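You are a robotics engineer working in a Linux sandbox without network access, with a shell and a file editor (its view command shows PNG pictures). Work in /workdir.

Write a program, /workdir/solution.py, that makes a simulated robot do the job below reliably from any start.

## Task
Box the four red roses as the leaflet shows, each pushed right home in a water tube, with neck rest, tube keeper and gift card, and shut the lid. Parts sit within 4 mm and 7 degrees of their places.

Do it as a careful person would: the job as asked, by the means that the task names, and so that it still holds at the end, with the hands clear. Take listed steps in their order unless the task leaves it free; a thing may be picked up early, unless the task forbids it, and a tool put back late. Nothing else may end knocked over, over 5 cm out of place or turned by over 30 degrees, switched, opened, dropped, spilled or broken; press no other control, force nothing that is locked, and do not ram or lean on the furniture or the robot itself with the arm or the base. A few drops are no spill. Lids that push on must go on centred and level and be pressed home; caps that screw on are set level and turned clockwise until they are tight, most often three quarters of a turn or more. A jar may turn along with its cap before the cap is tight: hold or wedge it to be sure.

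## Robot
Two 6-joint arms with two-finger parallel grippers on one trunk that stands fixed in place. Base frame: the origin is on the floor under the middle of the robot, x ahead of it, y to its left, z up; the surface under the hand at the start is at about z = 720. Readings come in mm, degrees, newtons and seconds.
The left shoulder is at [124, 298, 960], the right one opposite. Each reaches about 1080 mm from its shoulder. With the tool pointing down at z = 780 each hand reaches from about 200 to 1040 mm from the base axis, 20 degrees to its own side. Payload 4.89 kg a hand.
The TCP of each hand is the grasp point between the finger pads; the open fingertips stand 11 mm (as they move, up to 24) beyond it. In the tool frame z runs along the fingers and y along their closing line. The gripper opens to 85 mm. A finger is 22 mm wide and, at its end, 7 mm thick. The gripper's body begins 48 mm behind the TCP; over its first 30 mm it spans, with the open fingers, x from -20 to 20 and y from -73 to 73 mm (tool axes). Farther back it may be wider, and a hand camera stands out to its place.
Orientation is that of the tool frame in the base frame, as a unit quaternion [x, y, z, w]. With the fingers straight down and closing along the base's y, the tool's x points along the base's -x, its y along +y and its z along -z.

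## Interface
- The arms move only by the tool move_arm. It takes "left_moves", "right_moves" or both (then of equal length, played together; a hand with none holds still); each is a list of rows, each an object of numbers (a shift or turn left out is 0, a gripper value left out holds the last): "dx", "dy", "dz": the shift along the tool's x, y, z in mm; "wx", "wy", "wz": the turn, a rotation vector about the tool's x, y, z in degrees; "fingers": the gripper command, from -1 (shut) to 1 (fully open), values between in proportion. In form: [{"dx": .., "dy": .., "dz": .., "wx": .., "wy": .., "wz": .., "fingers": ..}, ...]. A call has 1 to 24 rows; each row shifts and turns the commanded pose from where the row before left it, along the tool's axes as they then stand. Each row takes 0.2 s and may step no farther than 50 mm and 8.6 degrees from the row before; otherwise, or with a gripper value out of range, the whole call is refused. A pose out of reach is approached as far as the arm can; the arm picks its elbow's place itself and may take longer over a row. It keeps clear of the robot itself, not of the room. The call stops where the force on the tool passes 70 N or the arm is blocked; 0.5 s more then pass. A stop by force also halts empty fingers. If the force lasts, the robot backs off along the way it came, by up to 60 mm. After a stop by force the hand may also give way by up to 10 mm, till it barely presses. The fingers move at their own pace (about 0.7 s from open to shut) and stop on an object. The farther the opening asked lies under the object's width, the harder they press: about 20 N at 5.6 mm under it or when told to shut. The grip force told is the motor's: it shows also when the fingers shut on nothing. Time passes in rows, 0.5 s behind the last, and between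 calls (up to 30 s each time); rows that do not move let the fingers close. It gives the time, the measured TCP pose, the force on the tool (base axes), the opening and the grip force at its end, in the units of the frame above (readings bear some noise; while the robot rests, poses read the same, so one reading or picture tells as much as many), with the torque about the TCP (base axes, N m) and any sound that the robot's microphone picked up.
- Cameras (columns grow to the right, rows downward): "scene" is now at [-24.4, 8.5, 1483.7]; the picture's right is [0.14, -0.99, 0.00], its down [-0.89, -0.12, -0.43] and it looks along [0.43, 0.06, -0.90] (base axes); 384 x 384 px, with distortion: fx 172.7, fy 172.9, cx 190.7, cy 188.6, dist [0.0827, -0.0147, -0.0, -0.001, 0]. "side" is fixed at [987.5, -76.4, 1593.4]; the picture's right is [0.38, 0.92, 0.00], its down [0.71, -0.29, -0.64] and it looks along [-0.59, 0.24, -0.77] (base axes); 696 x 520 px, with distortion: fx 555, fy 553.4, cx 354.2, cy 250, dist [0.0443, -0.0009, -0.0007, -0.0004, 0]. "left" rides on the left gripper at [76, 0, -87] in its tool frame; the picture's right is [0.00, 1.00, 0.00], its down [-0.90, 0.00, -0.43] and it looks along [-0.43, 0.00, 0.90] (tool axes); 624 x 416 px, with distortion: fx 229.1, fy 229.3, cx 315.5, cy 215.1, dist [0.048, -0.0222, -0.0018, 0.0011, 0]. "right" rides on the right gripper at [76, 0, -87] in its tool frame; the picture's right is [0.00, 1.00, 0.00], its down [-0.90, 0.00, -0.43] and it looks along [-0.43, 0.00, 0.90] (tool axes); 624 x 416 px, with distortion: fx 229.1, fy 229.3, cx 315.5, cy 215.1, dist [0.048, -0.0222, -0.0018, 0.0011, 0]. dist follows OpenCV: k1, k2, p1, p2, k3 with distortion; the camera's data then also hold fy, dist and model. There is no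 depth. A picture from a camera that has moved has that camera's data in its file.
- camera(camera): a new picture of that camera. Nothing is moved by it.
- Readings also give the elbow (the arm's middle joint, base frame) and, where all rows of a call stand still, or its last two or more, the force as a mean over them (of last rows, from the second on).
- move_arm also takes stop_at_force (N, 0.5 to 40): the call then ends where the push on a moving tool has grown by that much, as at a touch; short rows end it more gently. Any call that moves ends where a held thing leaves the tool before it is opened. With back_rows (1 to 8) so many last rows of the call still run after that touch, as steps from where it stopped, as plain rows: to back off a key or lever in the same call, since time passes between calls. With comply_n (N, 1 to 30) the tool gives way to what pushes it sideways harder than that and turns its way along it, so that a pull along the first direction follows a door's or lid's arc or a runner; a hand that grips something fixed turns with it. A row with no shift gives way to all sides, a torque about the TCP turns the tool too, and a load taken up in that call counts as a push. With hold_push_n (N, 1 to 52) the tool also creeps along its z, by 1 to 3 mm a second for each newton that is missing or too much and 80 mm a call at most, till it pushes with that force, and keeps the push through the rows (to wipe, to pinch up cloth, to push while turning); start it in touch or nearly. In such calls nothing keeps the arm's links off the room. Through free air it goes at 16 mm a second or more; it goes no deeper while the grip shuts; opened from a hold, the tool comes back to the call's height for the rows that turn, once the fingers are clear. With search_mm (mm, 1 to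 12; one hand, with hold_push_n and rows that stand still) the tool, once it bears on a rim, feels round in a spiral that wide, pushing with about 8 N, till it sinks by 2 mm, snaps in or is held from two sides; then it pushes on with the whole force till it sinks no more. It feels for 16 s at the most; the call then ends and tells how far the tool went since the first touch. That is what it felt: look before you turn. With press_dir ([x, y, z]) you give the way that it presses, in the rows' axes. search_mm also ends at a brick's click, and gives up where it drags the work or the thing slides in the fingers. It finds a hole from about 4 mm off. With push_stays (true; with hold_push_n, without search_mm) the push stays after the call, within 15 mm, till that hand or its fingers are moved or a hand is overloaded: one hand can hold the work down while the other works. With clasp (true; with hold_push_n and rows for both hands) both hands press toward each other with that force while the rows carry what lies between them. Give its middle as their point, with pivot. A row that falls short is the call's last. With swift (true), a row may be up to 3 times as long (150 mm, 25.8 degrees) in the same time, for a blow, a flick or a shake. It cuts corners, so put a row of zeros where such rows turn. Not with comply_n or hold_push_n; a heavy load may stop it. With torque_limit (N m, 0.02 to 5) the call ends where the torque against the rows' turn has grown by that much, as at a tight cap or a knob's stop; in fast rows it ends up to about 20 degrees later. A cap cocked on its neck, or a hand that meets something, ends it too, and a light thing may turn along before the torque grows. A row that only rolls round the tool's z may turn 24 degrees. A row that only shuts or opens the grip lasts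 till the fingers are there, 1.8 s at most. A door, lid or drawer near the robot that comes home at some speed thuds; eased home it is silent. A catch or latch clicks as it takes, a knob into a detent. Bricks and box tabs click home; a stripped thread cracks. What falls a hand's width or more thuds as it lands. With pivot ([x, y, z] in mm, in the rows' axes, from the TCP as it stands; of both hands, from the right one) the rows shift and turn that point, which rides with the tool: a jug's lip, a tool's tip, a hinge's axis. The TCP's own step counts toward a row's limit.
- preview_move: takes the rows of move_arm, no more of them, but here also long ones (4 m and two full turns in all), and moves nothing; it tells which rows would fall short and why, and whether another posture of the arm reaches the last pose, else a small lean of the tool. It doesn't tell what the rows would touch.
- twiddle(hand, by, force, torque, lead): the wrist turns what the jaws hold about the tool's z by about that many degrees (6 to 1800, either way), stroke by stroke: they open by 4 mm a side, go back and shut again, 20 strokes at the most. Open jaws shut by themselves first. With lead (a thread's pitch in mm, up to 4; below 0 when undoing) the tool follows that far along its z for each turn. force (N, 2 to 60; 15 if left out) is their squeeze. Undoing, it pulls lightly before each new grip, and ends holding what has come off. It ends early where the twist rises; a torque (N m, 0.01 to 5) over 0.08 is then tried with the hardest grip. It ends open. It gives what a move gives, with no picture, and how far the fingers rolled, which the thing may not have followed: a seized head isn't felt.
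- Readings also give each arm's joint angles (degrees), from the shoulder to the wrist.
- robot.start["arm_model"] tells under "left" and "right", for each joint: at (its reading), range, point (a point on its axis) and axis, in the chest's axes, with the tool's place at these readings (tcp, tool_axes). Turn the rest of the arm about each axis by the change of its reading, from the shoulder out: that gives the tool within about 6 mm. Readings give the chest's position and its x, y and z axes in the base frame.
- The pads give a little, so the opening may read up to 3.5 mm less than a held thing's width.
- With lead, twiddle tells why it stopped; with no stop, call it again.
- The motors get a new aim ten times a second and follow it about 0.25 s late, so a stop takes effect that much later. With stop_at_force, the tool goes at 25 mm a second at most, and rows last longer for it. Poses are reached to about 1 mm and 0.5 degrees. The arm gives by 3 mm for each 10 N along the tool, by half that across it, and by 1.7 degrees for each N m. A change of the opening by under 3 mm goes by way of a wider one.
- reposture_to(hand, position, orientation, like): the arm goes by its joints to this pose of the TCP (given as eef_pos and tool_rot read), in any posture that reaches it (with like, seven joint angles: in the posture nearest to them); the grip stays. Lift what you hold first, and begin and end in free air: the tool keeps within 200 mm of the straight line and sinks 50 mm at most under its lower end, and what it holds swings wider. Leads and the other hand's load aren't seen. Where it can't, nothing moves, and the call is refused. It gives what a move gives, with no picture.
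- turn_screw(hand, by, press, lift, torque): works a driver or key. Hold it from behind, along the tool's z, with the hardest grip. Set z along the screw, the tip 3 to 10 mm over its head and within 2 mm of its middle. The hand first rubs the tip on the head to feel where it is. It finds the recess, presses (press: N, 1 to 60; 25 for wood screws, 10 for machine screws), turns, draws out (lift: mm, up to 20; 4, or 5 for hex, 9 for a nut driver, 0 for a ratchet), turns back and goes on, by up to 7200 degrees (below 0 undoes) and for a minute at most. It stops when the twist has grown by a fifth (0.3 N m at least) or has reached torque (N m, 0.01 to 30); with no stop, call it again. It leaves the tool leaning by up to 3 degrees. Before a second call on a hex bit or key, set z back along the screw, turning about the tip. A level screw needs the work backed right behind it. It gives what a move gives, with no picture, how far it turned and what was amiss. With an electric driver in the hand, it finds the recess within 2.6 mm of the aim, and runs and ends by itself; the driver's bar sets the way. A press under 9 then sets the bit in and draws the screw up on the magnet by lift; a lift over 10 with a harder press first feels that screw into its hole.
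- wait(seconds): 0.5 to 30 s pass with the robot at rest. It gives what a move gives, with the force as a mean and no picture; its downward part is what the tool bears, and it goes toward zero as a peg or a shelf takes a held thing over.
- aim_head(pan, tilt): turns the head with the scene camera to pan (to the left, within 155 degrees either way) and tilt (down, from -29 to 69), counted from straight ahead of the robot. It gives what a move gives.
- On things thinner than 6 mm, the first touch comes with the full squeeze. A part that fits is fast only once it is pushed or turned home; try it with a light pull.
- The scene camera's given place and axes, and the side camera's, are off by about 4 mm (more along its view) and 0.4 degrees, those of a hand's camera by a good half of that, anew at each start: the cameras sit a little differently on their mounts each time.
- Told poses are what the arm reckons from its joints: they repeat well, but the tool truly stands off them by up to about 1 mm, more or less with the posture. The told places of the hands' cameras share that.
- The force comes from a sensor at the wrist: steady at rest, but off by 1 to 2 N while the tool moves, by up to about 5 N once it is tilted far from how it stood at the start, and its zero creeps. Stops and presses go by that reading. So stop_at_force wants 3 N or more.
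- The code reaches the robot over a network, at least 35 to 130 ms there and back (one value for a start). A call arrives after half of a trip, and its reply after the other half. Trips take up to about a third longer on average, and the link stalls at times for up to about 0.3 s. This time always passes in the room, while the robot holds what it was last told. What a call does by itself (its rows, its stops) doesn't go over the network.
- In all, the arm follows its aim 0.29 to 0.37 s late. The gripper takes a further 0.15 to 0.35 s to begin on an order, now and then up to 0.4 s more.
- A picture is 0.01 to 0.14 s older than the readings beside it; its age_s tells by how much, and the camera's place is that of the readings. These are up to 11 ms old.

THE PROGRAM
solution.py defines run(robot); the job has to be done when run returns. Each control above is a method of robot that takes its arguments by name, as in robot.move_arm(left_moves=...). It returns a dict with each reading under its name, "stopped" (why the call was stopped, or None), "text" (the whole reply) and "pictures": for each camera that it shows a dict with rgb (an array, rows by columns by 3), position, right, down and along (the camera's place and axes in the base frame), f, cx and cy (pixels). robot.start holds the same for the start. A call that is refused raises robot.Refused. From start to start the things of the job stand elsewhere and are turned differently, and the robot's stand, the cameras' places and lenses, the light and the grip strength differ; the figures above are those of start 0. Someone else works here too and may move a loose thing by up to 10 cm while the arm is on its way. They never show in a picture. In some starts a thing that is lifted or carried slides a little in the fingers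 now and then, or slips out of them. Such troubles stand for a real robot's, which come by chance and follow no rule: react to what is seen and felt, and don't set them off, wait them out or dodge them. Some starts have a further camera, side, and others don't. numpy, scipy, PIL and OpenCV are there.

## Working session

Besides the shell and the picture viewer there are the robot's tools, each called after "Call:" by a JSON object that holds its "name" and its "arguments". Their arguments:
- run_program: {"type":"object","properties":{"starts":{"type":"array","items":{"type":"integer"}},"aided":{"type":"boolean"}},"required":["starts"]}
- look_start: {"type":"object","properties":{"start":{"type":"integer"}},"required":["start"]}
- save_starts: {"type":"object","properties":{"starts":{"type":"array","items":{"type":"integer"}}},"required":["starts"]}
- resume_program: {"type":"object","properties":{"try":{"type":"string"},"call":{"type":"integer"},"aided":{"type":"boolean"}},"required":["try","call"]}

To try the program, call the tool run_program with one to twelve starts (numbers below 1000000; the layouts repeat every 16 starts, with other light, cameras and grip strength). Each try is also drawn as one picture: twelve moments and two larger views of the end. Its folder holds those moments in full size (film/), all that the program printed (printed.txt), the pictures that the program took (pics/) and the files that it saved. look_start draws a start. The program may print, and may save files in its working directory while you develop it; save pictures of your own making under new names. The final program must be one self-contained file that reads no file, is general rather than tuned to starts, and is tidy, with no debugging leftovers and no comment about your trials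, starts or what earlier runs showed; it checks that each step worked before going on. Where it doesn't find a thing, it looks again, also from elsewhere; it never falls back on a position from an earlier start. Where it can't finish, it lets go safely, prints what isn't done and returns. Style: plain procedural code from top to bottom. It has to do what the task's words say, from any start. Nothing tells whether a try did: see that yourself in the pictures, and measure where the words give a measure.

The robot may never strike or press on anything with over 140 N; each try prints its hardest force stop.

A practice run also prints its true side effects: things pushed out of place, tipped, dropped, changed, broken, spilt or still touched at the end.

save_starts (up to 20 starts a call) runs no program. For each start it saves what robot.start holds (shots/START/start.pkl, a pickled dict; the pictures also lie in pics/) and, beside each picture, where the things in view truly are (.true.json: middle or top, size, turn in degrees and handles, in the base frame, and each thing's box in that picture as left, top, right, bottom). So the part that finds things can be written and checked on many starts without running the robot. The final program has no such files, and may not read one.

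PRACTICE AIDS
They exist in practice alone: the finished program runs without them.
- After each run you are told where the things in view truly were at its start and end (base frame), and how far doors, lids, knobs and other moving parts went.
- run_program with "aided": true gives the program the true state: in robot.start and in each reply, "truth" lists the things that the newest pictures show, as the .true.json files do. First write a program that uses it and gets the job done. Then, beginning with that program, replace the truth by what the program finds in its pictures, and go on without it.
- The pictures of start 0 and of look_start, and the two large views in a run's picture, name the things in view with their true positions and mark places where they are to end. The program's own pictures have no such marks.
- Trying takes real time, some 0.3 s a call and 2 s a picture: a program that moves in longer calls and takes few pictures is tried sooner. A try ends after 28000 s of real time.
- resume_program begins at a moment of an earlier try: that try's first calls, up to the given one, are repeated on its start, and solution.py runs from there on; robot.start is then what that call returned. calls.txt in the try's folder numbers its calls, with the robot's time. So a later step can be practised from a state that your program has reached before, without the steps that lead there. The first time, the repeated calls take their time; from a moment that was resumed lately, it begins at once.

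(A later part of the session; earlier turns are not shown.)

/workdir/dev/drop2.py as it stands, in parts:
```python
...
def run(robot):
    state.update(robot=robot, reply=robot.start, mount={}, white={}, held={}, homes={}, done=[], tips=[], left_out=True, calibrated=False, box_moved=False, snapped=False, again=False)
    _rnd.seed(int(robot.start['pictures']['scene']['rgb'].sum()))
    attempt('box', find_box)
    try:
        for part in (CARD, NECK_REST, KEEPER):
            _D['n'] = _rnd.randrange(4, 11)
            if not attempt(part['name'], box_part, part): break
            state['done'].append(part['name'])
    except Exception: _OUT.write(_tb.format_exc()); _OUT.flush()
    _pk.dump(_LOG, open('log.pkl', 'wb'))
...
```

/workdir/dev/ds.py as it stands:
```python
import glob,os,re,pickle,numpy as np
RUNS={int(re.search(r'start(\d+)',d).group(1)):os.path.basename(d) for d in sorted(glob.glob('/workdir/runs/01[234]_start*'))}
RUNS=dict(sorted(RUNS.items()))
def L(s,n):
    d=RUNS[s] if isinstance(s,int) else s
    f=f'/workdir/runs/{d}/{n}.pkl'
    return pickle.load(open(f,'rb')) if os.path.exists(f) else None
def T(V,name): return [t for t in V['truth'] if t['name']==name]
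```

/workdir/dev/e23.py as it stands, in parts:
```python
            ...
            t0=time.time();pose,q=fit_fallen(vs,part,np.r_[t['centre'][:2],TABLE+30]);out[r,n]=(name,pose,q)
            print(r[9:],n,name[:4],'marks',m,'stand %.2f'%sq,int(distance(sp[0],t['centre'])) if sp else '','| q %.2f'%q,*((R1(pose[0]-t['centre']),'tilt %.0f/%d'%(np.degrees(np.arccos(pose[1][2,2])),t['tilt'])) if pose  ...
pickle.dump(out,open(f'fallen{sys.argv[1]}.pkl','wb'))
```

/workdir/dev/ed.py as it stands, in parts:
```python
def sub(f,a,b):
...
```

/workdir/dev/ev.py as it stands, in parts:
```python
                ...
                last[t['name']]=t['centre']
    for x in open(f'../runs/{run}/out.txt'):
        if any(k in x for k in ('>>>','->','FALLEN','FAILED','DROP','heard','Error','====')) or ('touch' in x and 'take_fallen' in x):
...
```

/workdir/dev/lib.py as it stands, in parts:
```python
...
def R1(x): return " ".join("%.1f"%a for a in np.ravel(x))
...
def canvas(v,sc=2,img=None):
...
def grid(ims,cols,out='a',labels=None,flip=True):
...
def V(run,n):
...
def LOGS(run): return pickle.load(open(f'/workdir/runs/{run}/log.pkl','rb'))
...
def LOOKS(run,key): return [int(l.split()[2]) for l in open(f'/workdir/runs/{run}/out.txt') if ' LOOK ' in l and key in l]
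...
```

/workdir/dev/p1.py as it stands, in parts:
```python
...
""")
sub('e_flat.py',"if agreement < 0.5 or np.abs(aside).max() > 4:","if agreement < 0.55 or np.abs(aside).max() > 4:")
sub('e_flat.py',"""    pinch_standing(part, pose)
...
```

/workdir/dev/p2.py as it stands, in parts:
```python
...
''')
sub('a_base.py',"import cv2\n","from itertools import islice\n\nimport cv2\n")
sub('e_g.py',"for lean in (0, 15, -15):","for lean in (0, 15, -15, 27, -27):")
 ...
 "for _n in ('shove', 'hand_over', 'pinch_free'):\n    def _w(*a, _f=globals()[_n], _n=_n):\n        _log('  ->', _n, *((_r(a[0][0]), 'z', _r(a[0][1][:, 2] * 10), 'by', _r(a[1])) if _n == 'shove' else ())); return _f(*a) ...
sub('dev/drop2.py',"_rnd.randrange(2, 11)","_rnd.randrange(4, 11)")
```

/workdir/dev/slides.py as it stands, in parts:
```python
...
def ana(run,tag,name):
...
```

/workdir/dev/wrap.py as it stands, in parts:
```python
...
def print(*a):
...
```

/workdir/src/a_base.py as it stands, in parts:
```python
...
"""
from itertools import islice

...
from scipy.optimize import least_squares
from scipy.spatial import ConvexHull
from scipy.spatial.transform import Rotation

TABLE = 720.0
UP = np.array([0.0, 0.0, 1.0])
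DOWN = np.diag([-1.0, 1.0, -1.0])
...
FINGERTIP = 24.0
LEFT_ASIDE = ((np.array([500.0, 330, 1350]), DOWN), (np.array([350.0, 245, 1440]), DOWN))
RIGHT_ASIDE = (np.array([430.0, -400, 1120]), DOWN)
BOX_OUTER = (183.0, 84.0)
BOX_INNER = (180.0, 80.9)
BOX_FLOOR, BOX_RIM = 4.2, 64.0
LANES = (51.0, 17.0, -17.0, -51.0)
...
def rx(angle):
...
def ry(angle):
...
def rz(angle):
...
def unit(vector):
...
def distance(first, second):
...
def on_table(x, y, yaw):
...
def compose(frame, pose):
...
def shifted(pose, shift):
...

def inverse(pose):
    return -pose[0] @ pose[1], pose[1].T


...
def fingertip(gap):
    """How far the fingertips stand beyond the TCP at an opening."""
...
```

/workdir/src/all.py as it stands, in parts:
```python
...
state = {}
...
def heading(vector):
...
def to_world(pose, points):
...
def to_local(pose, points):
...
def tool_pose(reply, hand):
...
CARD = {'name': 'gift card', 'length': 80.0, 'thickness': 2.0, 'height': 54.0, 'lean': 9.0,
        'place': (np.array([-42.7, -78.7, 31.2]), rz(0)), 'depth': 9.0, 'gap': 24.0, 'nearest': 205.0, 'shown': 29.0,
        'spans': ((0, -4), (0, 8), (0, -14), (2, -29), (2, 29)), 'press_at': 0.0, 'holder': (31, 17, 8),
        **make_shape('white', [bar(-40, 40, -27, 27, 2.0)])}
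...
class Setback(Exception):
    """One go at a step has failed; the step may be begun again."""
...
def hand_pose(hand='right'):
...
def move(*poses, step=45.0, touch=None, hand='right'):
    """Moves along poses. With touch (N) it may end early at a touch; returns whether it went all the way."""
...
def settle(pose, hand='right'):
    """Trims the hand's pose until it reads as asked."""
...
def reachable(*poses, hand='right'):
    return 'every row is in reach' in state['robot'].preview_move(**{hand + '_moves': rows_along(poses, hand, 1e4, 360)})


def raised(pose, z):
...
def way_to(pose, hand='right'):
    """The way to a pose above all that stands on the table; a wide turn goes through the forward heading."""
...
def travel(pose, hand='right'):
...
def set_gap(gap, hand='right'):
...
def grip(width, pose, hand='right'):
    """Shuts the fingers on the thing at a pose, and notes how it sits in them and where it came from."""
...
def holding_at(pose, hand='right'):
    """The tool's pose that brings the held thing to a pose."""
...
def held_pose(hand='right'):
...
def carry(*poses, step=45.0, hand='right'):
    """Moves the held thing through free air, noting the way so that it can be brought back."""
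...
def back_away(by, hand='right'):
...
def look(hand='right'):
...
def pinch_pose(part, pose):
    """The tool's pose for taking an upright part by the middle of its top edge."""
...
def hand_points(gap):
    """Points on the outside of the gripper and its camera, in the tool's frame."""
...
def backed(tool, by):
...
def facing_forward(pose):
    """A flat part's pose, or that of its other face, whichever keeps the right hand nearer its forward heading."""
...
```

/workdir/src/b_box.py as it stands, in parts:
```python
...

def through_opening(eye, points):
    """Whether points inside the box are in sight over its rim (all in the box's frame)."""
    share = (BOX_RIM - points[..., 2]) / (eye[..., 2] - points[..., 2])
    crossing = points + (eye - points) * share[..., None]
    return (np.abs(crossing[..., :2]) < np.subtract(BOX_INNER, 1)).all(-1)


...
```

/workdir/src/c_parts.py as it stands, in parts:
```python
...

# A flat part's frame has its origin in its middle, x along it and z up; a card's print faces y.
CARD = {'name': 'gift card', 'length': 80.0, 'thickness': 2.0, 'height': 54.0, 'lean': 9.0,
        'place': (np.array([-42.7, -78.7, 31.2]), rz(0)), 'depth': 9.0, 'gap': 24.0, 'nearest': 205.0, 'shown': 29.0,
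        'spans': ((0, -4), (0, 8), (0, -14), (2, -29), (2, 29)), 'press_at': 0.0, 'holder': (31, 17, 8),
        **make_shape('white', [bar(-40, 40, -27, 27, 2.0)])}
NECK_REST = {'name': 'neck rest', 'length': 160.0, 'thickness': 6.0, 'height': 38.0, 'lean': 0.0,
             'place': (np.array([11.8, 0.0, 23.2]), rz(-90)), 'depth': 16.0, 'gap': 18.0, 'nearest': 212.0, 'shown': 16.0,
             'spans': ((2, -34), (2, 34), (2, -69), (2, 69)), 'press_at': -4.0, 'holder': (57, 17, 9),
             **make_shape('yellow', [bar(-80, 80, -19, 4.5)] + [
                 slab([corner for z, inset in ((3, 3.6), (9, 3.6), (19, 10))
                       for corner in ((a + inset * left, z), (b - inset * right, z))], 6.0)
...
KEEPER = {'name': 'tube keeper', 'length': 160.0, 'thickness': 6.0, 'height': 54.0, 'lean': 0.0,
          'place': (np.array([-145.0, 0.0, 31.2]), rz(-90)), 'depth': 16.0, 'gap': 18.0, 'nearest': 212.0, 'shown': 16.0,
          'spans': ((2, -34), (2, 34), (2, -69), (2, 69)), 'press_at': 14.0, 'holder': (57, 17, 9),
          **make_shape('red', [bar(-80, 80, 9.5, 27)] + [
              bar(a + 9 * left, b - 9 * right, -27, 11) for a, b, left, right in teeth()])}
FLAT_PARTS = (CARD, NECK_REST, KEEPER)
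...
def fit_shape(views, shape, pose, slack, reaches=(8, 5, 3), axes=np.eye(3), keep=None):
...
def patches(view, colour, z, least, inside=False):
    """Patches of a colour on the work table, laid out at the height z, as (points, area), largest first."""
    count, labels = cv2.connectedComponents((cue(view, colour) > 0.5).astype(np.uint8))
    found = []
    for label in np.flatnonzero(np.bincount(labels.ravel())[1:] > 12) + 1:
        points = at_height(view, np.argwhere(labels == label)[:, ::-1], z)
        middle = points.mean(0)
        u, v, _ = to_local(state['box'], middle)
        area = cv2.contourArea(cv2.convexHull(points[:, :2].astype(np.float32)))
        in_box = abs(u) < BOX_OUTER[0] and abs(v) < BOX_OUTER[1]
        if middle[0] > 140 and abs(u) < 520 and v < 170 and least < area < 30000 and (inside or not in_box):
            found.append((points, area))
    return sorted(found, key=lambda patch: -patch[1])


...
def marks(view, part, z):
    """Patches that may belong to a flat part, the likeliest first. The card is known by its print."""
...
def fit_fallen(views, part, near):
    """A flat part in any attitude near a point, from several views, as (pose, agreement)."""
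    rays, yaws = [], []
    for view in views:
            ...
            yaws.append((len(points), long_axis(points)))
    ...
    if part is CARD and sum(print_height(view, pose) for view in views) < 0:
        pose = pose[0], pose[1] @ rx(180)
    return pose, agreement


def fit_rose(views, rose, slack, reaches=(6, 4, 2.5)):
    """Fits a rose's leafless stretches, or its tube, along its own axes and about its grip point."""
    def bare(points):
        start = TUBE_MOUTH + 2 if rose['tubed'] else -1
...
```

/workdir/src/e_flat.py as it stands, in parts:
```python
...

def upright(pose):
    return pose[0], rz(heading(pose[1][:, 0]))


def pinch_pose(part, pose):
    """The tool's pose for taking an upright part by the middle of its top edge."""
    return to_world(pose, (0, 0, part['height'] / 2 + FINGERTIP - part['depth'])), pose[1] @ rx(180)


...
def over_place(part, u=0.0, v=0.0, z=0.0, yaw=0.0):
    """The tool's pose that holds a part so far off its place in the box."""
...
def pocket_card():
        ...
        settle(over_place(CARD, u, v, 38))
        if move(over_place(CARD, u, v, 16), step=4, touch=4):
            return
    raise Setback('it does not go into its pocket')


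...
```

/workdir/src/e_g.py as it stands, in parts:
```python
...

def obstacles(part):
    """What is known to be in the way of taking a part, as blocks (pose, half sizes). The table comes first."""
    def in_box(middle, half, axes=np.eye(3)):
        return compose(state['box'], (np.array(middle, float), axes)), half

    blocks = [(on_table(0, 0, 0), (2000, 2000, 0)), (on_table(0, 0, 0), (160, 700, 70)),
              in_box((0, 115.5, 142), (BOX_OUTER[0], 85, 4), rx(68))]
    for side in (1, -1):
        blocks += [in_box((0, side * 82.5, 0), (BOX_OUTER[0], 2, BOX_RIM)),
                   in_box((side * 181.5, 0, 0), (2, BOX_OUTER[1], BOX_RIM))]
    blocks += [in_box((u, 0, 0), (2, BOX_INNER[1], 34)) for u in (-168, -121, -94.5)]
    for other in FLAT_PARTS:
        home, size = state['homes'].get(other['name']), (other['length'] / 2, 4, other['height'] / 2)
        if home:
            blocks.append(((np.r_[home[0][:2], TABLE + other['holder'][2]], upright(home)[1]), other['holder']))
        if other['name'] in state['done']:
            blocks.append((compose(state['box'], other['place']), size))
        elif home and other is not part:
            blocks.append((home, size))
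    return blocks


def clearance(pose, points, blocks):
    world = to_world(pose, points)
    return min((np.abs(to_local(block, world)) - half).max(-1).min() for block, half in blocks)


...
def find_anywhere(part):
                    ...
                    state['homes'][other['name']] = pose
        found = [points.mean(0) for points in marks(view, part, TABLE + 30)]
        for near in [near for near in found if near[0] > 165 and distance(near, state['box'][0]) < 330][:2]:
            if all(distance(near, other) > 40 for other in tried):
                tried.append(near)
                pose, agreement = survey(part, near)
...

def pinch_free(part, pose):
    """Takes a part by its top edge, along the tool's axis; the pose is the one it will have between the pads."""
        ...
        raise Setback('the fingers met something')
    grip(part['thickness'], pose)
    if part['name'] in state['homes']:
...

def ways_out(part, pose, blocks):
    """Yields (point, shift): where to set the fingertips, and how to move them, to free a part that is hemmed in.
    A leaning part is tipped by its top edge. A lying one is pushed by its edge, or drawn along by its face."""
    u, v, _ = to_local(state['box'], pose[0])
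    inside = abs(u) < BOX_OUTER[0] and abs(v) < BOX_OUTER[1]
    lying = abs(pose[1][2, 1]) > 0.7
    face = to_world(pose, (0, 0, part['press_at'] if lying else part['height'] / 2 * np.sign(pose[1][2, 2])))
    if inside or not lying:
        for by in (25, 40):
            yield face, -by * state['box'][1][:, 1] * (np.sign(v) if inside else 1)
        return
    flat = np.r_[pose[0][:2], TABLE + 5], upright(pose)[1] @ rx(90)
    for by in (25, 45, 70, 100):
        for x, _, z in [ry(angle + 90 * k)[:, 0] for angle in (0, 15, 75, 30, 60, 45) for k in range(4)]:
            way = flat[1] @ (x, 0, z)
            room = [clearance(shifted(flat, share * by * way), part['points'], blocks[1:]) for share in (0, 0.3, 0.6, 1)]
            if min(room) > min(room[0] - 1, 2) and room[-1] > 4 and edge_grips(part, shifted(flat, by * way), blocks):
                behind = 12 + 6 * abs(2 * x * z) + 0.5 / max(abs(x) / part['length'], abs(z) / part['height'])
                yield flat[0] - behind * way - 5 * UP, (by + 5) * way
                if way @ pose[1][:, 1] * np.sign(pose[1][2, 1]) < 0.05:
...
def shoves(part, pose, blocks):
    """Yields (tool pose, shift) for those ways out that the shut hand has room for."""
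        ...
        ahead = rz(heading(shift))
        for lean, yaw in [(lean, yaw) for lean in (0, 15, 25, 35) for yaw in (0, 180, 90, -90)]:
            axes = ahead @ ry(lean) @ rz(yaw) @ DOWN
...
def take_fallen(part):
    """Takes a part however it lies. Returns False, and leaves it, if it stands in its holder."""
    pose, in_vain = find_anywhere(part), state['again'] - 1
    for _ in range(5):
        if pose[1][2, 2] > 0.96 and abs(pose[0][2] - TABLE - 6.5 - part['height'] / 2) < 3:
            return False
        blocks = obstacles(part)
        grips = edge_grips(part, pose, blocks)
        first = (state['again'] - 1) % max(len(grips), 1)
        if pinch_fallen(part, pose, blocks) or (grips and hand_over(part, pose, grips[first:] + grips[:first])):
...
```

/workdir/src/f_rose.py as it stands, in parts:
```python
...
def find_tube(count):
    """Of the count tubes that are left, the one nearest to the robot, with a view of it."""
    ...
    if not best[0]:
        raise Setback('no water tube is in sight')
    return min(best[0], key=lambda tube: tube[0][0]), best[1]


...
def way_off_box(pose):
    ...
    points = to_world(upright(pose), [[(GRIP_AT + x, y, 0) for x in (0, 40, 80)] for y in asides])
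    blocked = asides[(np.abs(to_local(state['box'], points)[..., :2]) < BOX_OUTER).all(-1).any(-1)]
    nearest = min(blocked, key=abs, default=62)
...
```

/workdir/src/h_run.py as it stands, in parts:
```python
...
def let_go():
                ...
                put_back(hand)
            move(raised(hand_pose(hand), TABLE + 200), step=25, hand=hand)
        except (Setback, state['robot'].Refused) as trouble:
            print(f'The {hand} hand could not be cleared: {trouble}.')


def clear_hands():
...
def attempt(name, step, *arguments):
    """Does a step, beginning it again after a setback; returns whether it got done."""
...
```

```bash
cd /workdir/dev && python ev.py '025_start[257]' | cut -c1-140; python ev.py '025_start13' | cut -c1-140; grep -il 'left the tool' ../runs/01*/printed.txt ../runs/01*/out.txt ../runs/00*/printed.txt 2>/dev/null; python - <<'E'
from slides import *
ana('013_start22','tube','keeper')
E
```

```text
# 025_start2
0 ===== box
28 ===== gift card
53 DROP at row 3 from 330.0 -48.8 879.7
57   MOVE FAILED pocket_card 453.0 53.1 880.0 at 452.7 53.8 880.1 None []
57 >>> gift card: it slipped out of the fingers.
89   FALLEN 3 q=1.00 box -49.3 -119.4 1.4 tilt 91 yaw -92 | err 0.1 -0.3 0.4 tilt 90
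89   -> hand_over
114   touch hand_over left -0.4 0.0 -6.5
138   -> pinch_free
204 >>> gift card: it does not go into its pocket.
248   FALLEN 4 q=1.00 box 62.2 -181.7 13.4 tilt 117 yaw -97 | err 1.1 -0.0 0.4 tilt 116
248   -> hand_over
274   touch hand_over left -1.0 0.1 -1.9
301   -> pinch_free
355 ===== neck rest
385 DROP at row 2 from 333.9 166.9 880.1
389   MOVE FAILED slot_plate 509.6 -0.1 880.0 at 509.5 -0.1 879.9 None []
389 >>> neck rest: it slipped out of the fingers.
419   FALLEN 3 q=0.87 box -83.8 -113.1 6.3 tilt 103 yaw -85 | err -0.3 0.3 3.3 tilt 90
419 >>> neck rest: there is no room to get at it.
465   FALLEN 3 q=0.91 box -83.7 -113.0 5.8 tilt 103 yaw -85 | err -0.2 0.3 2.8 tilt 90
465 >>> neck rest: there is no room to get at it.
510   FALLEN 3 q=0.92 box -83.6 -113.1 6.3 tilt 103 yaw -85 | err -0.3 0.1 3.3 tilt 90
510 >>> neck rest: there is no room to get at it.
# 025_start5
0 ===== box
28 ===== gift card
51 DROP at row 1 from 252.9 -31.7 879.7
54   MOVE FAILED pocket_card 325.1 154.2 880.0 at 325.4 153.7 880.2 None []
54 >>> gift card: it slipped out of the fingers.
86   FALLEN 3 q=0.99 box 47.8 -97.8 24.3 tilt 26 yaw -90 | err -0.7 0.6 0.3 tilt 27
86   -> hand_over
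104   -> shove 301.3 63.6 789.6 z 2.6 0.0 -9.7 by -25.0 -0.1 -0.0
114   touch shove left 0.2 -0.0 -3.1
132   FALLEN 3 q=1.00 box 48.2 -98.4 23.8 tilt 29 yaw -90 | err -1.3 0.2 -0.2 tilt 30
132   -> hand_over
150   -> shove 302.0 63.2 788.4 z 2.6 0.0 -9.7 by -40.0 -0.1 -0.0
160   touch shove left -1.5 -0.3 -19.8
182   FALLEN 4 q=0.88 box 48.3 -98.1 23.8 tilt 29 yaw -90 | err -1.0 0.1 -0.2 tilt 31
182   -> hand_over
201   -> shove 302.3 63.0 788.5 z 2.6 0.0 -9.7 by -25.0 -0.1 -0.0
211   touch shove left 0.2 -0.9 -2.8
233   FALLEN 4 q=0.89 box 48.2 -97.3 23.2 tilt 33 yaw -90 | err -0.2 0.1 0.2 tilt 34
233   -> hand_over
252 >>> gift card: there is no room to get at it.
282   FALLEN 3 q=1.00 box 48.0 -100.2 22.7 tilt 33 yaw -90 | err -0.4 0.1 -0.3 tilt 34
282   -> hand_over
327   -> pinch_free
380 ===== neck rest
407 DROP at row 4 from 244.3 224.4 880.5
410   MOVE FAILED slot_plate 385.1 100.3 880.0 at 385.1 100.2 880.2 None []
410 >>> neck rest: it slipped out of the fingers.
440   FALLEN 3 q=0.93 box 18.5 -12.9 8.5 tilt 100 yaw -122 | err 0.6 0.4 1.5 tilt 90
440   -> hand_over
476   touch hand_over left -1.9 1.7 -10.3
480 >>> neck rest: the fingers did not close on it.
518   FALLEN 3 q=0.90 box 12.5 -24.5 8.5 tilt 100 yaw -117 | err -0.1 0.3 1.5 tilt 90
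518   -> hand_over
548   touch hand_over left -2.1 1.0 -10.1
556 >>> neck rest: the fingers did not close on it.
594   FALLEN 3 q=0.87 box 8.4 -34.9 8.5 tilt 100 yaw -110 | err 0.5 0.2 1.5 tilt 90
594   -> hand_over
625   touch hand_over left -2.4 1.0 -10.0
632 >>> neck rest: the fingers did not close on it.
# 025_start7
0 ===== box
28 ===== gift card
83 ===== neck rest
106 DROP at row 2 from 281.6 115.7 880.2
108    heard: thud slot_plate/move/move/play
109   MOVE FAILED slot_plate 440.0 46.9 880.0 at 440.0 46.6 879.7 None []
109 >>> neck rest: it slipped out of the fingers.
141   FALLEN 4 q=0.79 box -28.1 -112.7 20.7 tilt 1 yaw -108 | err -0.5 0.1 1.7 tilt 0
141   -> shove 347.2 86.1 783.6 z 0.0 0.0 -10.0 by -25.0 -0.2 -0.0
168   touch shove left 0.8 -0.4 -8.5
189   FALLEN 4 q=0.73 box -27.4 -114.2 2.8 tilt 87 yaw -94 | err 1.0 0.4 -0.2 tilt 90
189 >>> neck rest: there is no room to get at it.
238   FALLEN 3 q=0.85 box -27.5 -114.5 2.8 tilt 89 yaw -94 | err 0.7 0.5 -0.2 tilt 90
238 >>> neck rest: there is no room to get at it.
282   FALLEN 3 q=0.85 box -27.4 -114.3 2.7 tilt 90 yaw -94 | err 0.9 0.4 -0.3 tilt 90
282 >>> neck rest: there is no room to get at it.
# 025_start13
0 ===== box
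28 ===== gift card
54 DROP at row 0 from 256.8 -170.1 880.3
57   MOVE FAILED pocket_card 341.5 6.5 880.0 at 341.1 7.1 879.5 None []
57 >>> gift card: it slipped out of the fingers.
90   FALLEN 3 q=0.95 box 109.3 -123.9 2.3 tilt 91 yaw -103 | err -1.4 -0.9 1.3 tilt 90
90   -> hand_over
118   touch hand_over left -0.1 0.1 -5.2
145   -> pinch_free
194 ===== neck rest
220 DROP at row 1 from 260.1 64.1 879.6
223   MOVE FAILED slot_plate 400.5 -44.6 880.0 at 400.3 -44.2 880.1 None []
223 >>> neck rest: it slipped out of the fingers.
260   FALLEN 3 q=0.61 box -45.8 -95.5 18.1 tilt 178 yaw -90 | err -0.4 -22.3 -0.9 tilt 0
260 >>> neck rest: there is no room to get at it.
311   FALLEN 3 q=0.66 box -49.4 -94.9 18.7 tilt 175 yaw -90 | err -0.0 -18.8 -0.3 tilt 0
311 >>> neck rest: there is no room to get at it.
368   FALLEN 3 q=0.82 box -67.1 -94.1 18.9 tilt 2 yaw -90 | err -0.3 -1.1 -0.1 tilt 0
368 >>> neck rest: there is no room to get at it.
../runs/013_start22/out.txt
../runs/014_start10/out.txt
../runs/014_start4/out.txt
   334.9 [244. 237. 788.] [-0.1  0.2 34.5] -91.0 0 6.1 
   336.4 [244. 237. 813.] [-0.3 -0.  34.8] -91.0 0 6.1 
   337.6 [254. 238. 881.] [-0.5  0.1 34.8] -91.0 0 6.1 
   340.7 [415. 253. 857.] [-1.1 -0.1 41. ] 179.0 0 6.1 
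   341.9 [416. 254. 855.] [-0.3 -0.2 41.9] -167.0 0 6.1 
   343.6 [416. 254. 838.] [-0.4 -0.2 41.9] -167.0 0 6.1 
   345.1 [416. 254. 837.] [-1.1  0.2 41.4] 179.0 3 6.1 
   348.1 [416. 254. 792.] [-1.  -1.  41.4] 179.0 0 6.1 F
```

```bash
cd /workdir/runs && for r in 013_start22 014_start10 014_start4; do echo "# $r"; grep -i -B3 -A2 'left the tool' $r/out.txt | cut -c1-170 | head -14; done; grep -il 'slipped' 01[5-9]*/out.txt
```

```text
# 013_start22
PLACED neck rest [12.   0.2 23. ] 179.0 0
  hold r0 [-37.8  -0.   -7. ] 0.0 85 6.1 23.4
  SLID r0 110.5 [-37.8  -0.   -7. ] -> [-51.7  -1.   19.5] [296.0, -244.0, 734.0] 0.0 85 gap 0.0
  STOP r0 stopped in row 1 (right hand): the held thing left the tool; the commanded pose is now the measured one
  !! r0 [ 261. -243.  916.] err [   0.3    0.  -139.6] F [0.7, -1.5, -0.4] []
r0 az 45 [291. 348. 805.]
# 014_start10
  SLID neck 78.9 [ 0.1  0.1 27. ] -> [ -2.9  -3.4 138.9] [407.0, 118.0, 741.0] -84.0 90 gap 0.0
  changed neck neck rest [394.0, 115.0, 745.0] [407.0, 118.0, 741.0] -84.0 90
  changed neck tube keeper [429.0, 119.0, 753.0] [433.0, 119.0, 753.0] -84.0 11
  STOP neck [404. 114. 880.] stopped in row 1 (right hand): the held thing left the tool; the commanded pose is now the measured 
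  LOST [([407.0, 118.0, 741.0], -84.0, 90)]
  hold r0 [-38.3  -0.   -7.5] -1.0 85 6.0 18.9
  SLID r0 97.8 [-38.3  -0.   -7.5] -> [-49.7  -1.6  20.5] [443.0, -344.0, 734.0] -1.0 85 gap 0.0
  STOP r0 [ 411. -344.  795.] stopped in row 3 (right hand): the held thing left the tool; the commanded pose is now the measured 
  LOST [([447.0, -257.0, 734.0], 0.0, 85), ([443.0, -344.0, 734.0], -1.0, 85)]
  hold r0 [-36.9  -0.6  -6.9] 0.0 85 6.0 19.6
# 014_start4
  changed card gift card [326.0, -205.0, 753.0] [329.0, -204.0, 753.0] -85.0 1
  hold card [-0.6 -0.7 42.7] -85.0 1 2.0 14.3
   card heard: thud
  STOP card [413. -79. 872.] stopped in row 7 (right hand): the held thing left the tool; the commanded pose is now the measured 
  SLID card 38.7 [-0.6 -0.7 42.7] -> [ 11.4   6.1 138. ] [407.0, -92.0, 734.0] -93.0 62 gap 0.0
  changed card gift card [338.0, -205.0, 838.0] [407.0, -92.0, 734.0] -93.0 62
--
PLACED water tube [-139.1   16.7   34. ] 177.0 91
  hold r2 [-37.5   0.5  -7.2] -1.0 85 6.0 18.4
   r2 heard: thud
  STOP r2 [ 361. -357.  916.] stopped in row 4 (right hand): the held thing left the tool; the commanded pose is now the measured 
  SLID r2 187.7 [-37.5   0.5  -7.2] -> [-109.5   -7.5  147.1] [381.0, -365.0, 734.0] 80.0 85 gap 0.0
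  LOST [([381.0, -365.0, 734.0], 80.0, 85), ([569.0, -53.0, 750.0], -3.0, 90)]
--
```

```bash
cd /workdir/dev && awk '$1>128 && $1<206' ../runs/025_start2/out.txt | cut -c1-150; cat > e29.py <<'E'
from lib import *
run='025_start4';n=LOOKS(run,'hand_over')[-1];v=V(run,n)
lt=tool_pose(state['reply'],'left');p=held_pose('left');print('left in card frame',R1(to_local(p,lt[0])),p[1].T@lt[1]);
from scipy.spatial.distance import cdist
for by in (60,30,0): print(by,cdist(to_world(lt,hand_points(80)),to_world(backed(pinch_pose(CARD,facing_forward(p)),by),hand_points(20))).min())
ims=[canvas(v,1)]
run='025_start2'
for n in LOOKS(run,'hand_over')[2:3]+LOOKS(run,'pocket_card'):
    v=V(run,n);t=[t for t in v['truth'] if t['name']=='gift card'][0];h='left' if 'left' in state['held'] else 'right';p=held_pose(h)
    print(n,h,'err in card frame',R1(to_local(p,t['centre'])),t['yaw'],t['tilt'],'%.1f %.1f'%(heading(p[1][:,0]),np.degrees(np.arccos(p[1][2,2]))));ims.append(canvas(v,1))
grid(ims,2)
E
python e29.py
```

```text
 132.8 LOOK 12 take_fallen/hand_over call 75
 135.2 LOOK 13 take_fallen/hand_over call 78
 137.6 LOOK 14 take_fallen/hand_over call 81
 137.6   fit take_fallen/hand_over q=0.81 d -2.0 0.7 -0.3 a 2.0 @ 422.4 38.3 1048.5
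 137.6   -> pinch_free
 166.1 LOOK 15 pocket_card/hover_over_box call 97
 166.1   fit pocket_card/hover_over_box/box_stays/fit_box q=0.91 d 0.0 -1.5 0.0 a 0.0 @ 528.0 11.8 720.0
 175.8   touch pocket_card left 0.5 -0.5 -3.5 
 183.5   touch pocket_card left -0.3 0.1 -3.5 
 187.7   touch pocket_card left 0.2 -0.5 -3.3 
 195.4   touch pocket_card left -0.6 -0.4 -3.6 
 199.8   touch pocket_card left -0.5 0.0 -3.3 
 203.9   touch pocket_card left -0.1 -0.4 -3.6 
 203.9 >>> gift card: it does not go into its pocket.
left in card frame 0.6 4.0 -1.9 [[ 0.01 -1.    0.  ]
 [-0.45 -0.   -0.89]
 [ 0.89  0.01 -0.45]]
60 2.407674887417483
30 2.681675883691698
0 2.3353979237106417
14 left err in card frame 1.0 0.5 0.1 -150.0 1 -149.4 0.2
15 right err in card frame 2.0 -0.3 0.1 -89.0 0 -88.8 0.3
25 right err in card frame 1.5 -0.5 -0.2 -89.0 0 -88.9 0.3
```

View /workdir/pics/a.png

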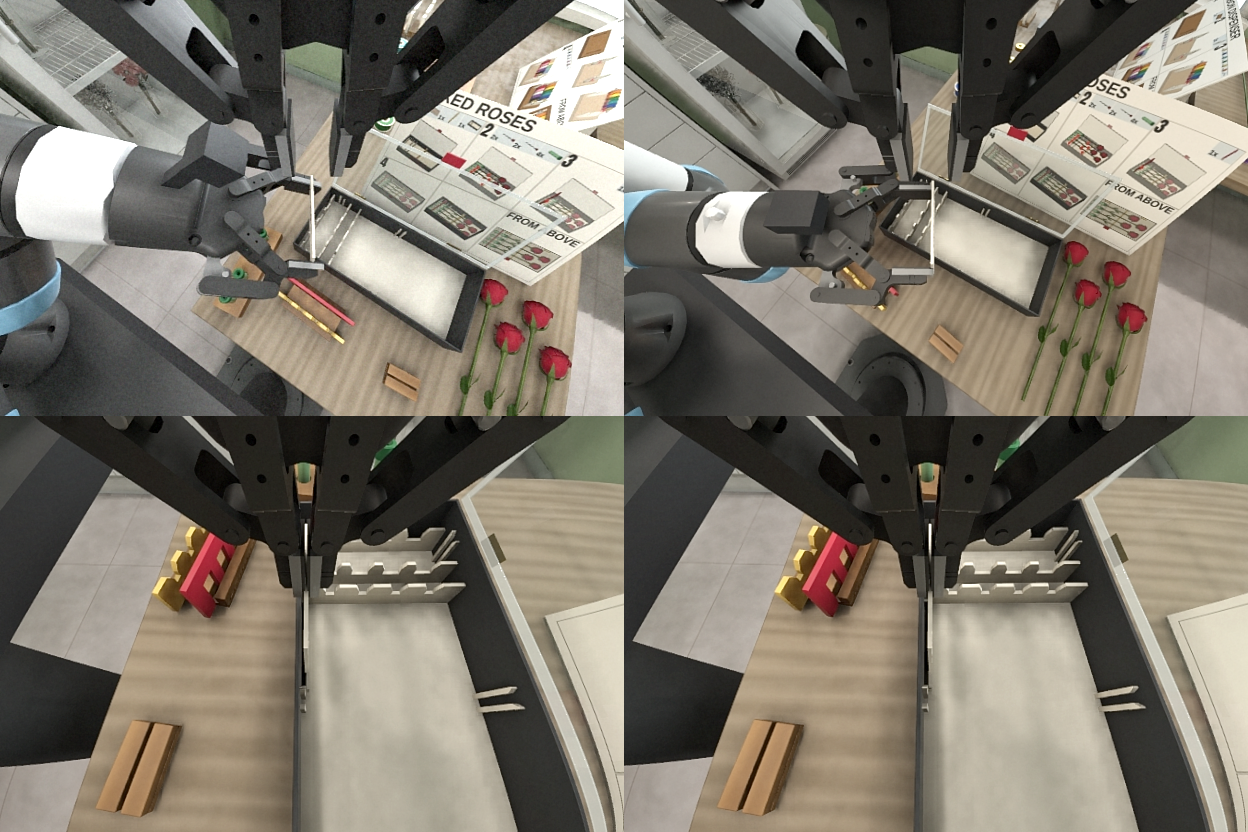

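```bash
cd /workdir/dev && cat > p3.py <<'E'
from ed import *
sub('a_base.py',"from scipy.spatial import ConvexHull\n","from scipy.spatial import ConvexHull, KDTree\n")
# spans
sub('c_parts.py',"# A flat part's frame has its origin in its middle, x along it and z up; a card's print faces y.\n",
"""# A flat part's frame has its origin in its middle, x along it and z up; a card's print faces y.
# Its spans are grips from edge to edge, each as (closing axis, x, z, width, opening beforehand).
""")
sub('c_parts.py',"'spans': ((0, -4), (0, 8), (0, -14), (2, -29), (2, 29)), 'press_at': 0.0, 'holder': (31, 17, 8),",
"'spans': [(0, 0, z, 80, 85) for z in (-4, 8, -14)] + [(2, x, 0, 54, 66) for x in (-29, 29)],\n        'press_at': 0.0, 'holder': (31, 17, 8),")
sub('c_parts.py',"'spans': ((2, -34), (2, 34), (2, -69), (2, 69)), 'press_at': -4.0, 'holder': (57, 17, 9),",
"'spans': [(2, x, 0, 38, 50) for x in (-34, 34, -69, 69)] + [(0, x, 24, 21, 27) for x in (-34, 34)],\n             'press_at': -4.0, 'holder': (57, 17, 9),")
sub('c_parts.py',"'spans': ((2, -34), (2, 34), (2, -69), (2, 69)), 'press_at': 14.0, 'holder': (57, 17, 9),",
"'spans': [(0, x, -14, 16, 27) for x in (0, -34, 34)] + [(2, x, 0, 54, 66) for x in (-34, 34, -69, 69)],\n          'press_at': 14.0, 'holder': (57, 17, 9),")
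sub('c_parts.py',"""        pose = pose[0], pose[1] @ rx(180)
    return pose, agreement
""","""        pose = pose[0], pose[1] @ rx(180)
    rest = TABLE + part['thickness'] / 2 + BOX_FLOOR * in_box(pose[0])
    if abs(pose[1][2, 1]) > 0.955 and pose[0][2] < rest + 4:
        flat = np.r_[pose[0][:2], rest], upright(pose)[1] @ rx(90 * np.sign(pose[1][2, 1]))
        pose, _ = fit_shape(views, part, flat, [3, 3, 0, 0, 0, 3], (5, 3))
    return pose, agreement
""")
sub('c_parts.py',"""        in_box = abs(u) < BOX_OUTER[0] and abs(v) < BOX_OUTER[1]
        if middle[0] > 140 and abs(u) < 520 and v < 170 and least < area < 30000 and (inside or not in_box):
""","""        if middle[0] > 140 and abs(u) < 520 and v < 170 and least < area < 30000 and (inside or not in_box(middle)):
""")
sub('b_box.py',"def through_opening(eye, points):","""def in_box(points):
    return (np.abs(to_local(state['box'], points)[..., :2]) < BOX_OUTER).all(-1)


def through_opening(eye, points):""")
sub('f_rose.py',"asides[(np.abs(to_local(state['box'], points)[..., :2]) < BOX_OUTER).all(-1).any(-1)]","asides[in_box(points).any(-1)]")
sub('f_rose.py',"""        raise Setback('no water tube is in sight')
""","""        raise Setback('no water tube is in sight')
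    state['tubes'] = max(state['tubes'], best[0], key=len)
""")
sub('e_flat.py',"""def upright(pose):
    return pose[0], rz(heading(pose[1][:, 0]))


""","")
sub('a_base.py',"def inverse(pose):","""def upright(pose):
    return pose[0], rz(heading(pose[1][:, 0]))


def inverse(pose):""")
sub('e_flat.py',"""        if move(over_place(CARD, u, v, 16), step=4, touch=4):
            return
""","""        move(over_place(CARD, u, v, 16), step=4, touch=4)
        if hand_pose()[0][2] < over_place(CARD, z=23)[0][2]:
            return
""")
sub('e_flat.py','''def pinch_pose(part, pose):
    """The tool's pose for taking an upright part by the middle of its top edge."""
    return to_world(pose, (0, 0, part['height'] / 2 + FINGERTIP - part['depth'])), pose[1] @ rx(180)
''','''def pinch_pose(part, pose, along=0.0, depth=None):
    """The tool's pose for taking a part by its top edge."""
    return to_world(pose, (along, 0, part['height'] / 2 + FINGERTIP - (depth or part['depth']))), pose[1] @ rx(180)
''')
between('e_g.py',"def obstacles(part):","def clearance(",'''def obstacles(part):
    """What is known to be in the way of taking a part, as blocks (pose, half sizes)."""
    def block(middle, half, axes=np.eye(3)):
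        return compose(state['box'], (np.array(middle, float), axes)), half

    table, stand = (on_table(0, 0, 0), (2000, 2000, 0)), (on_table(0, 0, 0), (160, 700, 70))
    lid_and_behind = block((0, 115.5, 142) + rx(68) @ (0, 0, -300), (400, 160, 304), rx(68))
    tubes = to_local(state['box'], [tube[0] for tube in state['tubes']]) * (1, 1, 0)
    rack = block((tubes.min(0) + tubes.max(0)) / 2, np.ptp(tubes, axis=0) / 2 + (28, 28, 37 if part is KEEPER else 86))
    blocks = [table, stand, lid_and_behind, rack]
    for side in (1, -1):
        blocks += [block((0, side * 82.5, 0), (BOX_OUTER[0], 2, BOX_RIM)),
                   block((side * 181.5, 0, 0), (2, BOX_OUTER[1], BOX_RIM))]
    blocks += [block((u, 0, 0), (2, BOX_INNER[1], 34)) for u in (-168, -121, -94.5)]
    for other in FLAT_PARTS:
        home, size = state['homes'].get(other['name']), (other['length'] / 2, 4, other['height'] / 2)
        if home:
            blocks.append(((np.r_[home[0][:2], TABLE + other['holder'][2]], upright(home)[1]), other['holder']))
        if other['name'] in state['done']:
            blocks.append((compose(state['box'], other['place']), size))
        elif home and other is not part:
            blocks.append((home, size))
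    return blocks


''')
sub('e_g.py',"""        found = [points.mean(0) for points in marks(view, part, TABLE + 30)]
        for near in [near for near in found if near[0] > 165 and distance(near, state['box'][0]) < 330][:2]:
""","""        found = [points.mean(0) for points in marks(view, part, TABLE + 30)]
        for near in [near for near in found if near[0] > 165 and distance(near, state['box'][0]) < 330
                     and to_local(state['box'], near)[1] < BOX_OUTER[1] + 10][:2]:
""")
between('e_g.py',"def pinch_free(part, pose):","def ways_out(",'''def pinch_free(part, pose, tool):
    """Takes a part by its top edge, along the tool's axis; the pose is the one it will have between the pads."""
    move(backed(tool, 30))
    settle(backed(tool, 30))
    move(tool, step=5, touch=4)
    if to_local(tool, hand_pose()[0])[2] < -3:
        back_away(30)
        raise Setback('the fingers met something')
    grip(part['thickness'], pose)
    if part['name'] in state['homes']:
        home = holding_at(state['homes'][part['name']])
        state['held']['right']['trail'] = [home, raised(home, TABLE + 160)]


def pinch_fallen(part, pose, blocks):
    """Takes a part that stands or leans with its top edge free; returns whether there was room for that."""
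    gap, pose = part['thickness'] + 8, facing_forward(pose)
    for depth, along, twist in product((part['depth'], 9), part['pinches'], (0, 10, -10, 20, -20, 28, -28)):
        axes, reach = pose[1] @ rx(twist), (part['height'] - depth) / 2
        between = (to_world(pose, (0, 0, reach)) - reach * axes[:, 2], axes)
        tool = pinch_pose(part, between, along, depth)
        if (axes[2, 2] > 0.6 and min(clearance(backed(tool, by), hand_points(gap), blocks) for by in (0, 25)) > 1
                and reachable(*way_to(backed(tool, 60)), tool)):
            set_gap(gap)
            travel(backed(tool, 60))
            pinch_free(part, between, tool)
            move(backed(hand_pose(), 25), step=8)
            carry(raised(hand_pose(), TABLE + 160), step=25)
            return True
    return False


def free_pinch(part, pose, tool, gap):
    """Where along its top edge a part can be pinched while another hand holds it with that tool pose, if anywhere."""
    other = KDTree(to_world(tool, hand_points(gap)))
    for along in part['pinches']:
        if other.query(to_world(pinch_pose(part, pose, along), hand_points(20)), distance_upper_bound=10)[0].min() > 10:
            return along


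def edge_grips(part, pose, blocks):
    """Yields grips (tool pose, width, opening) that span a lying part and leave room for a pinch at its top."""
    into = -pose[1][:, 1] * np.sign(pose[1][2, 1])
    for lean, (axis, x, z, width, gap), side in product((0, 15, -15, 27, -27), part['spans'], (1, -1)):
        closing = side * pose[1][:, axis]
        axes = np.c_[np.cross(closing, into), closing, into] @ ry(lean)
        tool = backed((to_world(pose, (x, 0, z)), axes), fingertip(gap))
        if (axes[2, 2] < -0.65 and axes[0, 0] < 0.5
                and all(clearance(backed(tool, by), hand_points(gap), blocks) > 2 for by in (4, 25))
                and free_pinch(part, pose, tool, gap) is not None):
            yield tool, width, gap


def offering(tool, pose):
    """The left hand's way from a grip on a lying part to holding it upright before the right hand, if in reach."""
    grasp = compose(inverse(tool), pose)
    place = np.array([min(state['box'][0][0], 420), 40, TABLE + 330])
    for towards in (-60, -40, -75):
        offer = compose((place, rz(towards - 90 * np.sign(grasp[1][2, 1]))), inverse(grasp))
        level = offer[0] + (0, 60, 0), rz(towards) @ ry(90) @ rz(-towards) @ offer[1]
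        way = [raised(backed(tool, 25), TABLE + 260), (level[0], DOWN), level, offer]
        if reachable(*way_to(backed(tool, 60), 'left'), tool, *way, hand='left'):
            return way


def span_lying(pose, tool, width, gap):
    """Sets the left hand's fingertips down on either side of a lying part and shuts them."""
    set_gap(gap, 'left')
    travel(backed(tool, 60), 'left')
    clear = move(backed(tool, 14), step=10, touch=5, hand='left')
    if clear:
        settle(backed(tool, 14), 'left')
        clear = move(backed(tool, -8), step=2, touch=3.5, hand='left')
    if to_local(tool, hand_pose('left')[0])[2] < -6:
        raise Setback('the fingers met something')
    if not clear:
        settle(backed((hand_pose('left')[0], tool[1]), 0.5 * (fingertip(width) - fingertip(gap))), 'left')
    grip(width, pose, 'left')


def hand_over(part, pose, grips):
    """The left hand picks a lying part up and holds it upright, and the right one takes it from there.

    Returns whether any of the grips was within reach."""
    travel(RIGHT_ASIDE)
    state['left_out'] = True
    move(*LEFT_ASIDE[::-1], hand='left')
    for tool, width, gap in grips:
        way = offering(tool, pose)
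        if way:
            break
    else:
        clear_hands()
        return False
    span_lying(pose, tool, width, gap)
    along = free_pinch(part, pose, tool, gap)
    carry(backed(hand_pose('left'), 25), step=8, hand='left')
    carry(*way, hand='left')
    pose = facing_forward(held_pose('left'))
    along *= np.sign(pose[1][:, 0] @ held_pose('left')[1][:, 0])
    set_gap(20)
    hover = backed(pinch_pose(part, upright(pose), along), 60)
    away = unit(hand_pose('left')[1][:, 2] * (1, 1, 0))
    move(shifted(hover, 200 * away + 30 * UP))
    views = []
    for aside in (110, 60, 0):
        move(shifted(hover, aside * away + (30 - aside / 4) * UP))
        views.append(look())
    pose, agreement = fit_shape(views, part, pose, [4, 6, 3, 4, 4, 4], (16, 10, 6, 3), pose[1])
    if agreement < 0.4:
        raise Setback('it is not in the left hand')
    pinch_free(part, pose, pinch_pose(part, pose, along))
    set_gap(gap, 'left')
    back_away(70, 'left')
    move(shifted(hand_pose(), (0, -260, 0)))
    move(*way[:0:-1], *LEFT_ASIDE, hand='left')
    state['left_out'] = False
    return True


''')
between('e_g.py',"    u, v, _ = to_local(state['box'], pose[0])\n    inside","    flat = np.r_[pose[0][:2], TABLE + 5]","""    lying = abs(pose[1][2, 1]) > 0.7
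    face = to_world(pose, (0, 0, part['press_at'] if lying else part['height'] / 2 * np.sign(pose[1][2, 2])))
    if in_box(pose[0]) or not lying:
        way = -state['box'][1][:, 1] * (np.sign(to_local(state['box'], pose[0])[1]) if in_box(pose[0]) else 1)
        for by, off in product((25, 40), (0, 6)):
            yield face + off * way, by * way
        return
""")
sub('e_g.py',"room[-1] > 4 and edge_grips(part, shifted(flat, by * way), blocks):","room[-1] > 4 and any(edge_grips(part, shifted(flat, by * way), blocks)):")
sub('e_g.py',"for x, _, z in [ry(angle + 90 * k)[:, 0] for angle in (0, 15, 75, 30, 60, 45) for k in range(4)]:\n            way = flat[1] @ (x, 0, z)",
 "for angle, quarter in product((0, 15, 75, 30, 60, 45), (0, 90, 180, 270)):\n            x, _, z = ry(angle + quarter)[:, 0]\n            way = flat[1] @ (x, 0, z)")
sub('e_g.py',"flat = np.r_[pose[0][:2], TABLE + 5], upright(pose)[1] @ rx(90)","flat = np.r_[pose[0][:2], TABLE + 3], upright(pose)[1] @ rx(90 * np.sign(pose[1][2, 1]))")
sub('e_g.py',"yield flat[0] - behind * way - 5 * UP,","yield flat[0] - behind * way - 3 * UP,")
sub('e_g.py',"for lean, yaw in [(lean, yaw) for lean in (0, 15, 25, 35) for yaw in (0, 180, 90, -90)]:","for lean, yaw in product((0, 15, 25, 35), (0, 180, 90, -90)):")
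sub('e_g.py',"""    pose, in_vain = find_anywhere(part), state['again'] - 1
""","""    if not state['tubes']:
        find_tube(len(LANES))
    pose, in_vain = find_anywhere(part), state['again'] - 1
""")
sub('e_g.py',"if pose[1][2, 2] > 0.96 and abs(pose[0][2] - TABLE - 6.5 - part['height'] / 2) < 3:","if pose[1][2, 2] > np.cos(np.radians(part['lean'] + 6)) and abs(pose[0][2] - TABLE - 6.5 - part['height'] / 2) < 3:")
sub('e_g.py',"grips = edge_grips(part, pose, blocks)\n","grips = list(edge_grips(part, pose, blocks))\n")
sub('a_base.py',"import islice","import islice, product")
sub('c_parts.py',"'press_at': 0.0,","'pinches': (0, 17, -17), 'press_at': 0.0,")
sub('c_parts.py',"'press_at': -4.0,","'pinches': (0, 34, -34), 'press_at': -4.0,")
sub('c_parts.py',"'press_at': 14.0,","'pinches': (0, 34, -34), 'press_at': 14.0,")
sub('h_run.py',"""            move(raised(hand_pose(hand), TABLE + 200), step=25, hand=hand)
""","""            move(raised(hand_pose(hand), TABLE + 200), step=25, hand=hand)
            if hand == 'right' and state['left_out']:
                move(RIGHT_ASIDE)
""")
sub('h_run.py',"done=[], tips=[],","done=[], tips=[], tubes=[],")
sub('dev/drop2.py',"done=[], tips=[],","done=[], tips=[], tubes=[],")
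sub('dev/drop2.py',"for part in (CARD, NECK_REST, KEEPER):\n","for part in PARTS:\n")
sub('dev/drop2.py',"            if not attempt(part['name'], box_part, part): break\n            state['done'].append(part['name'])","            if not attempt(part['name'], box_part, part): break\n            state['done'].append(part['name'])")
open('/workdir/dev/drop2.py','a').write("PARTS = (NECK_REST, KEEPER)\nGOES = 3\n")
E
python p3.py && cat > e30.py <<'E'
from lib import *
import time
class Rb:
    def preview_move(s,**k): return 'every row is in reach'
for run,part in (('025_start2',NECK_REST),('025_start5',NECK_REST),('025_start7',NECK_REST),('025_start9',NECK_REST),('025_start13',NECK_REST),('025_start3',CARD),('025_start4',CARD),('025_start5',CARD)):
  lines=open(f'../runs/{run}/out.txt').read().split('=====')[2 if part is CARD else 3].split('\n');sets=[];cur=[]
  for l in lines:
    if ' LOOK ' in l and 'survey' in l: cur.append(int(l.split()[2]))
    if 'FALLEN' in l:
        if float(l.split('q=')[1][:4])>0.55: sets.append(cur)
        cur=[]
  for ns in sets[:2]:
    vs=[V(run,n) for n in ns];state['robot']=Rb()
    tr={}
    for l in LOGS(run)[:30]:
        ts=[t for t in l[5] or [] if t['name']=='water tube']
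        if len(ts)==4: state['tubes']=[(np.array(t['centre']),0) for t in ts]
    t=[t for v in vs for t in v['truth'] if t['name']==part['name']][0]
    pose,q=fit_fallen(vs,part,np.array(t['centre']));blocks=obstacles(part);t0=time.time()
    g=list(edge_grips(part,pose,blocks));t1=time.time()
    pf=[];gap, p2 = part['thickness'] + 8, facing_forward(pose)
    for depth, along, twist in product((part['depth'], 9), part['pinches'], (0, 10, -10, 20, -20, 28, -28)):
        axes, reach = p2[1] @ rx(twist), (part['height'] - depth) / 2
        between = (to_world(p2, (0, 0, reach)) - reach * axes[:, 2], axes)
        tool = pinch_pose(part, between, along, depth)
        if axes[2, 2] > 0.6 and min(clearance(backed(tool, by), hand_points(gap), blocks) for by in (0, 25)) > 1: pf.append((depth,along,twist))
    s=list(islice(shoves(part,pose,blocks),1))
    print(run,part['name'],'q %.2f'%q,R1(to_local(state['box'],pose[0])),'err',R1(pose[0]-t['centre']),'tilt %.0f/%d'%(np.degrees(np.arccos(pose[1][2,2])),t['tilt']),'pinch',pf[:2],'grips',[x[1] for x in g],'shove',[R1(x[1]) for x in s],'%.1f %.1f'%(t1-t0,time.time()-t1))
E
python e30.py
```

```text
025_start2 neck rest q 0.87 -83.8 -113.1 3.0 err -0.3 0.3 0.0 tilt 90/90 pinch [] grips [] shove ['-8.1 -44.3 -0.0'] 0.2 0.6
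025_start2 neck rest q 0.91 -83.7 -113.1 3.0 err -0.3 0.2 0.0 tilt 90/90 pinch [] grips [] shove ['-8.0 -44.3 -0.0'] 0.3 1.0
025_start5 neck rest q 0.93 18.4 -13.1 7.2 err 0.4 0.4 0.2 tilt 90/90 pinch [] grips [38, 21, 21, 38, 38, 38, 38, 21, 21, 38, 38] shove ['25.0 0.3 0.0'] 0.4 0.0
025_start5 neck rest q 0.90 12.4 -24.5 7.2 err -0.1 0.3 0.2 tilt 90/90 pinch [] grips [38, 38, 38, 38, 21, 21, 38, 38, 38, 38, 38, 38, 38, 38, 21, 21, 38, 38, 38, 38, 21] shove ['25.0 0.3 0.0'] 0.9 0.0
025_start7 neck rest q 0.79 -28.1 -112.7 20.7 err -0.5 0.1 1.7 tilt 1/0 pinch [(16.0, 0, 0), (16.0, 34, 0)] grips [] shove ['-25.0 -0.2 -0.0'] 0.0 0.4
025_start7 neck rest q 0.73 -27.5 -114.4 3.0 err 0.8 0.5 0.0 tilt 90/90 pinch [] grips [] shove [] 0.2 0.3
025_start9 neck rest q 0.94 -66.3 -110.5 3.0 err -0.1 -0.9 0.0 tilt 90/90 pinch [] grips [] shove ['-14.5 -20.4 -0.0'] 0.2 1.3
025_start9 neck rest q 0.95 -133.9 -110.2 3.0 err -0.6 -0.6 0.0 tilt 90/90 pinch [] grips [] shove ['-15.5 -42.3 -0.0'] 0.4 2.3
025_start13 neck rest q 0.61 -45.8 -95.5 18.1 err -0.4 -22.3 -0.9 tilt 178/0 pinch [] grips [] shove [] 0.0 1.0
025_start13 neck rest q 0.66 -49.4 -94.9 18.7 err -0.0 -18.8 -0.3 tilt 175/0 pinch [] grips [] shove [] 0.0 0.6
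025_start3 gift card q 0.71 34.0 -94.9 26.8 err -0.6 0.1 -0.2 tilt 11/12 pinch [] grips [] shove ['-25.0 -0.2 -0.0'] 0.0 0.4
025_start3 gift card q 0.96 28.7 -129.7 1.0 err 0.6 0.0 0.0 tilt 90/90 pinch [] grips [] shove [] 0.2 0.1
025_start4 gift card q 0.72 -31.2 -111.8 11.2 err 0.8 -0.7 0.2 tilt 67/68 pinch [] grips [80] shove [] 0.3 1.9
025_start5 gift card q 0.99 47.8 -97.8 24.3 err -0.7 0.6 0.3 tilt 26/27 pinch [] grips [80, 80] shove ['-25.0 -0.1 -0.0'] 0.1 0.6
025_start5 gift card q 1.00 48.2 -98.4 23.8 err -1.3 0.2 -0.2 tilt 29/30 pinch [] grips [80, 80, 80] shove ['-25.0 -0.1 -0.0'] 0.1 0.4
```

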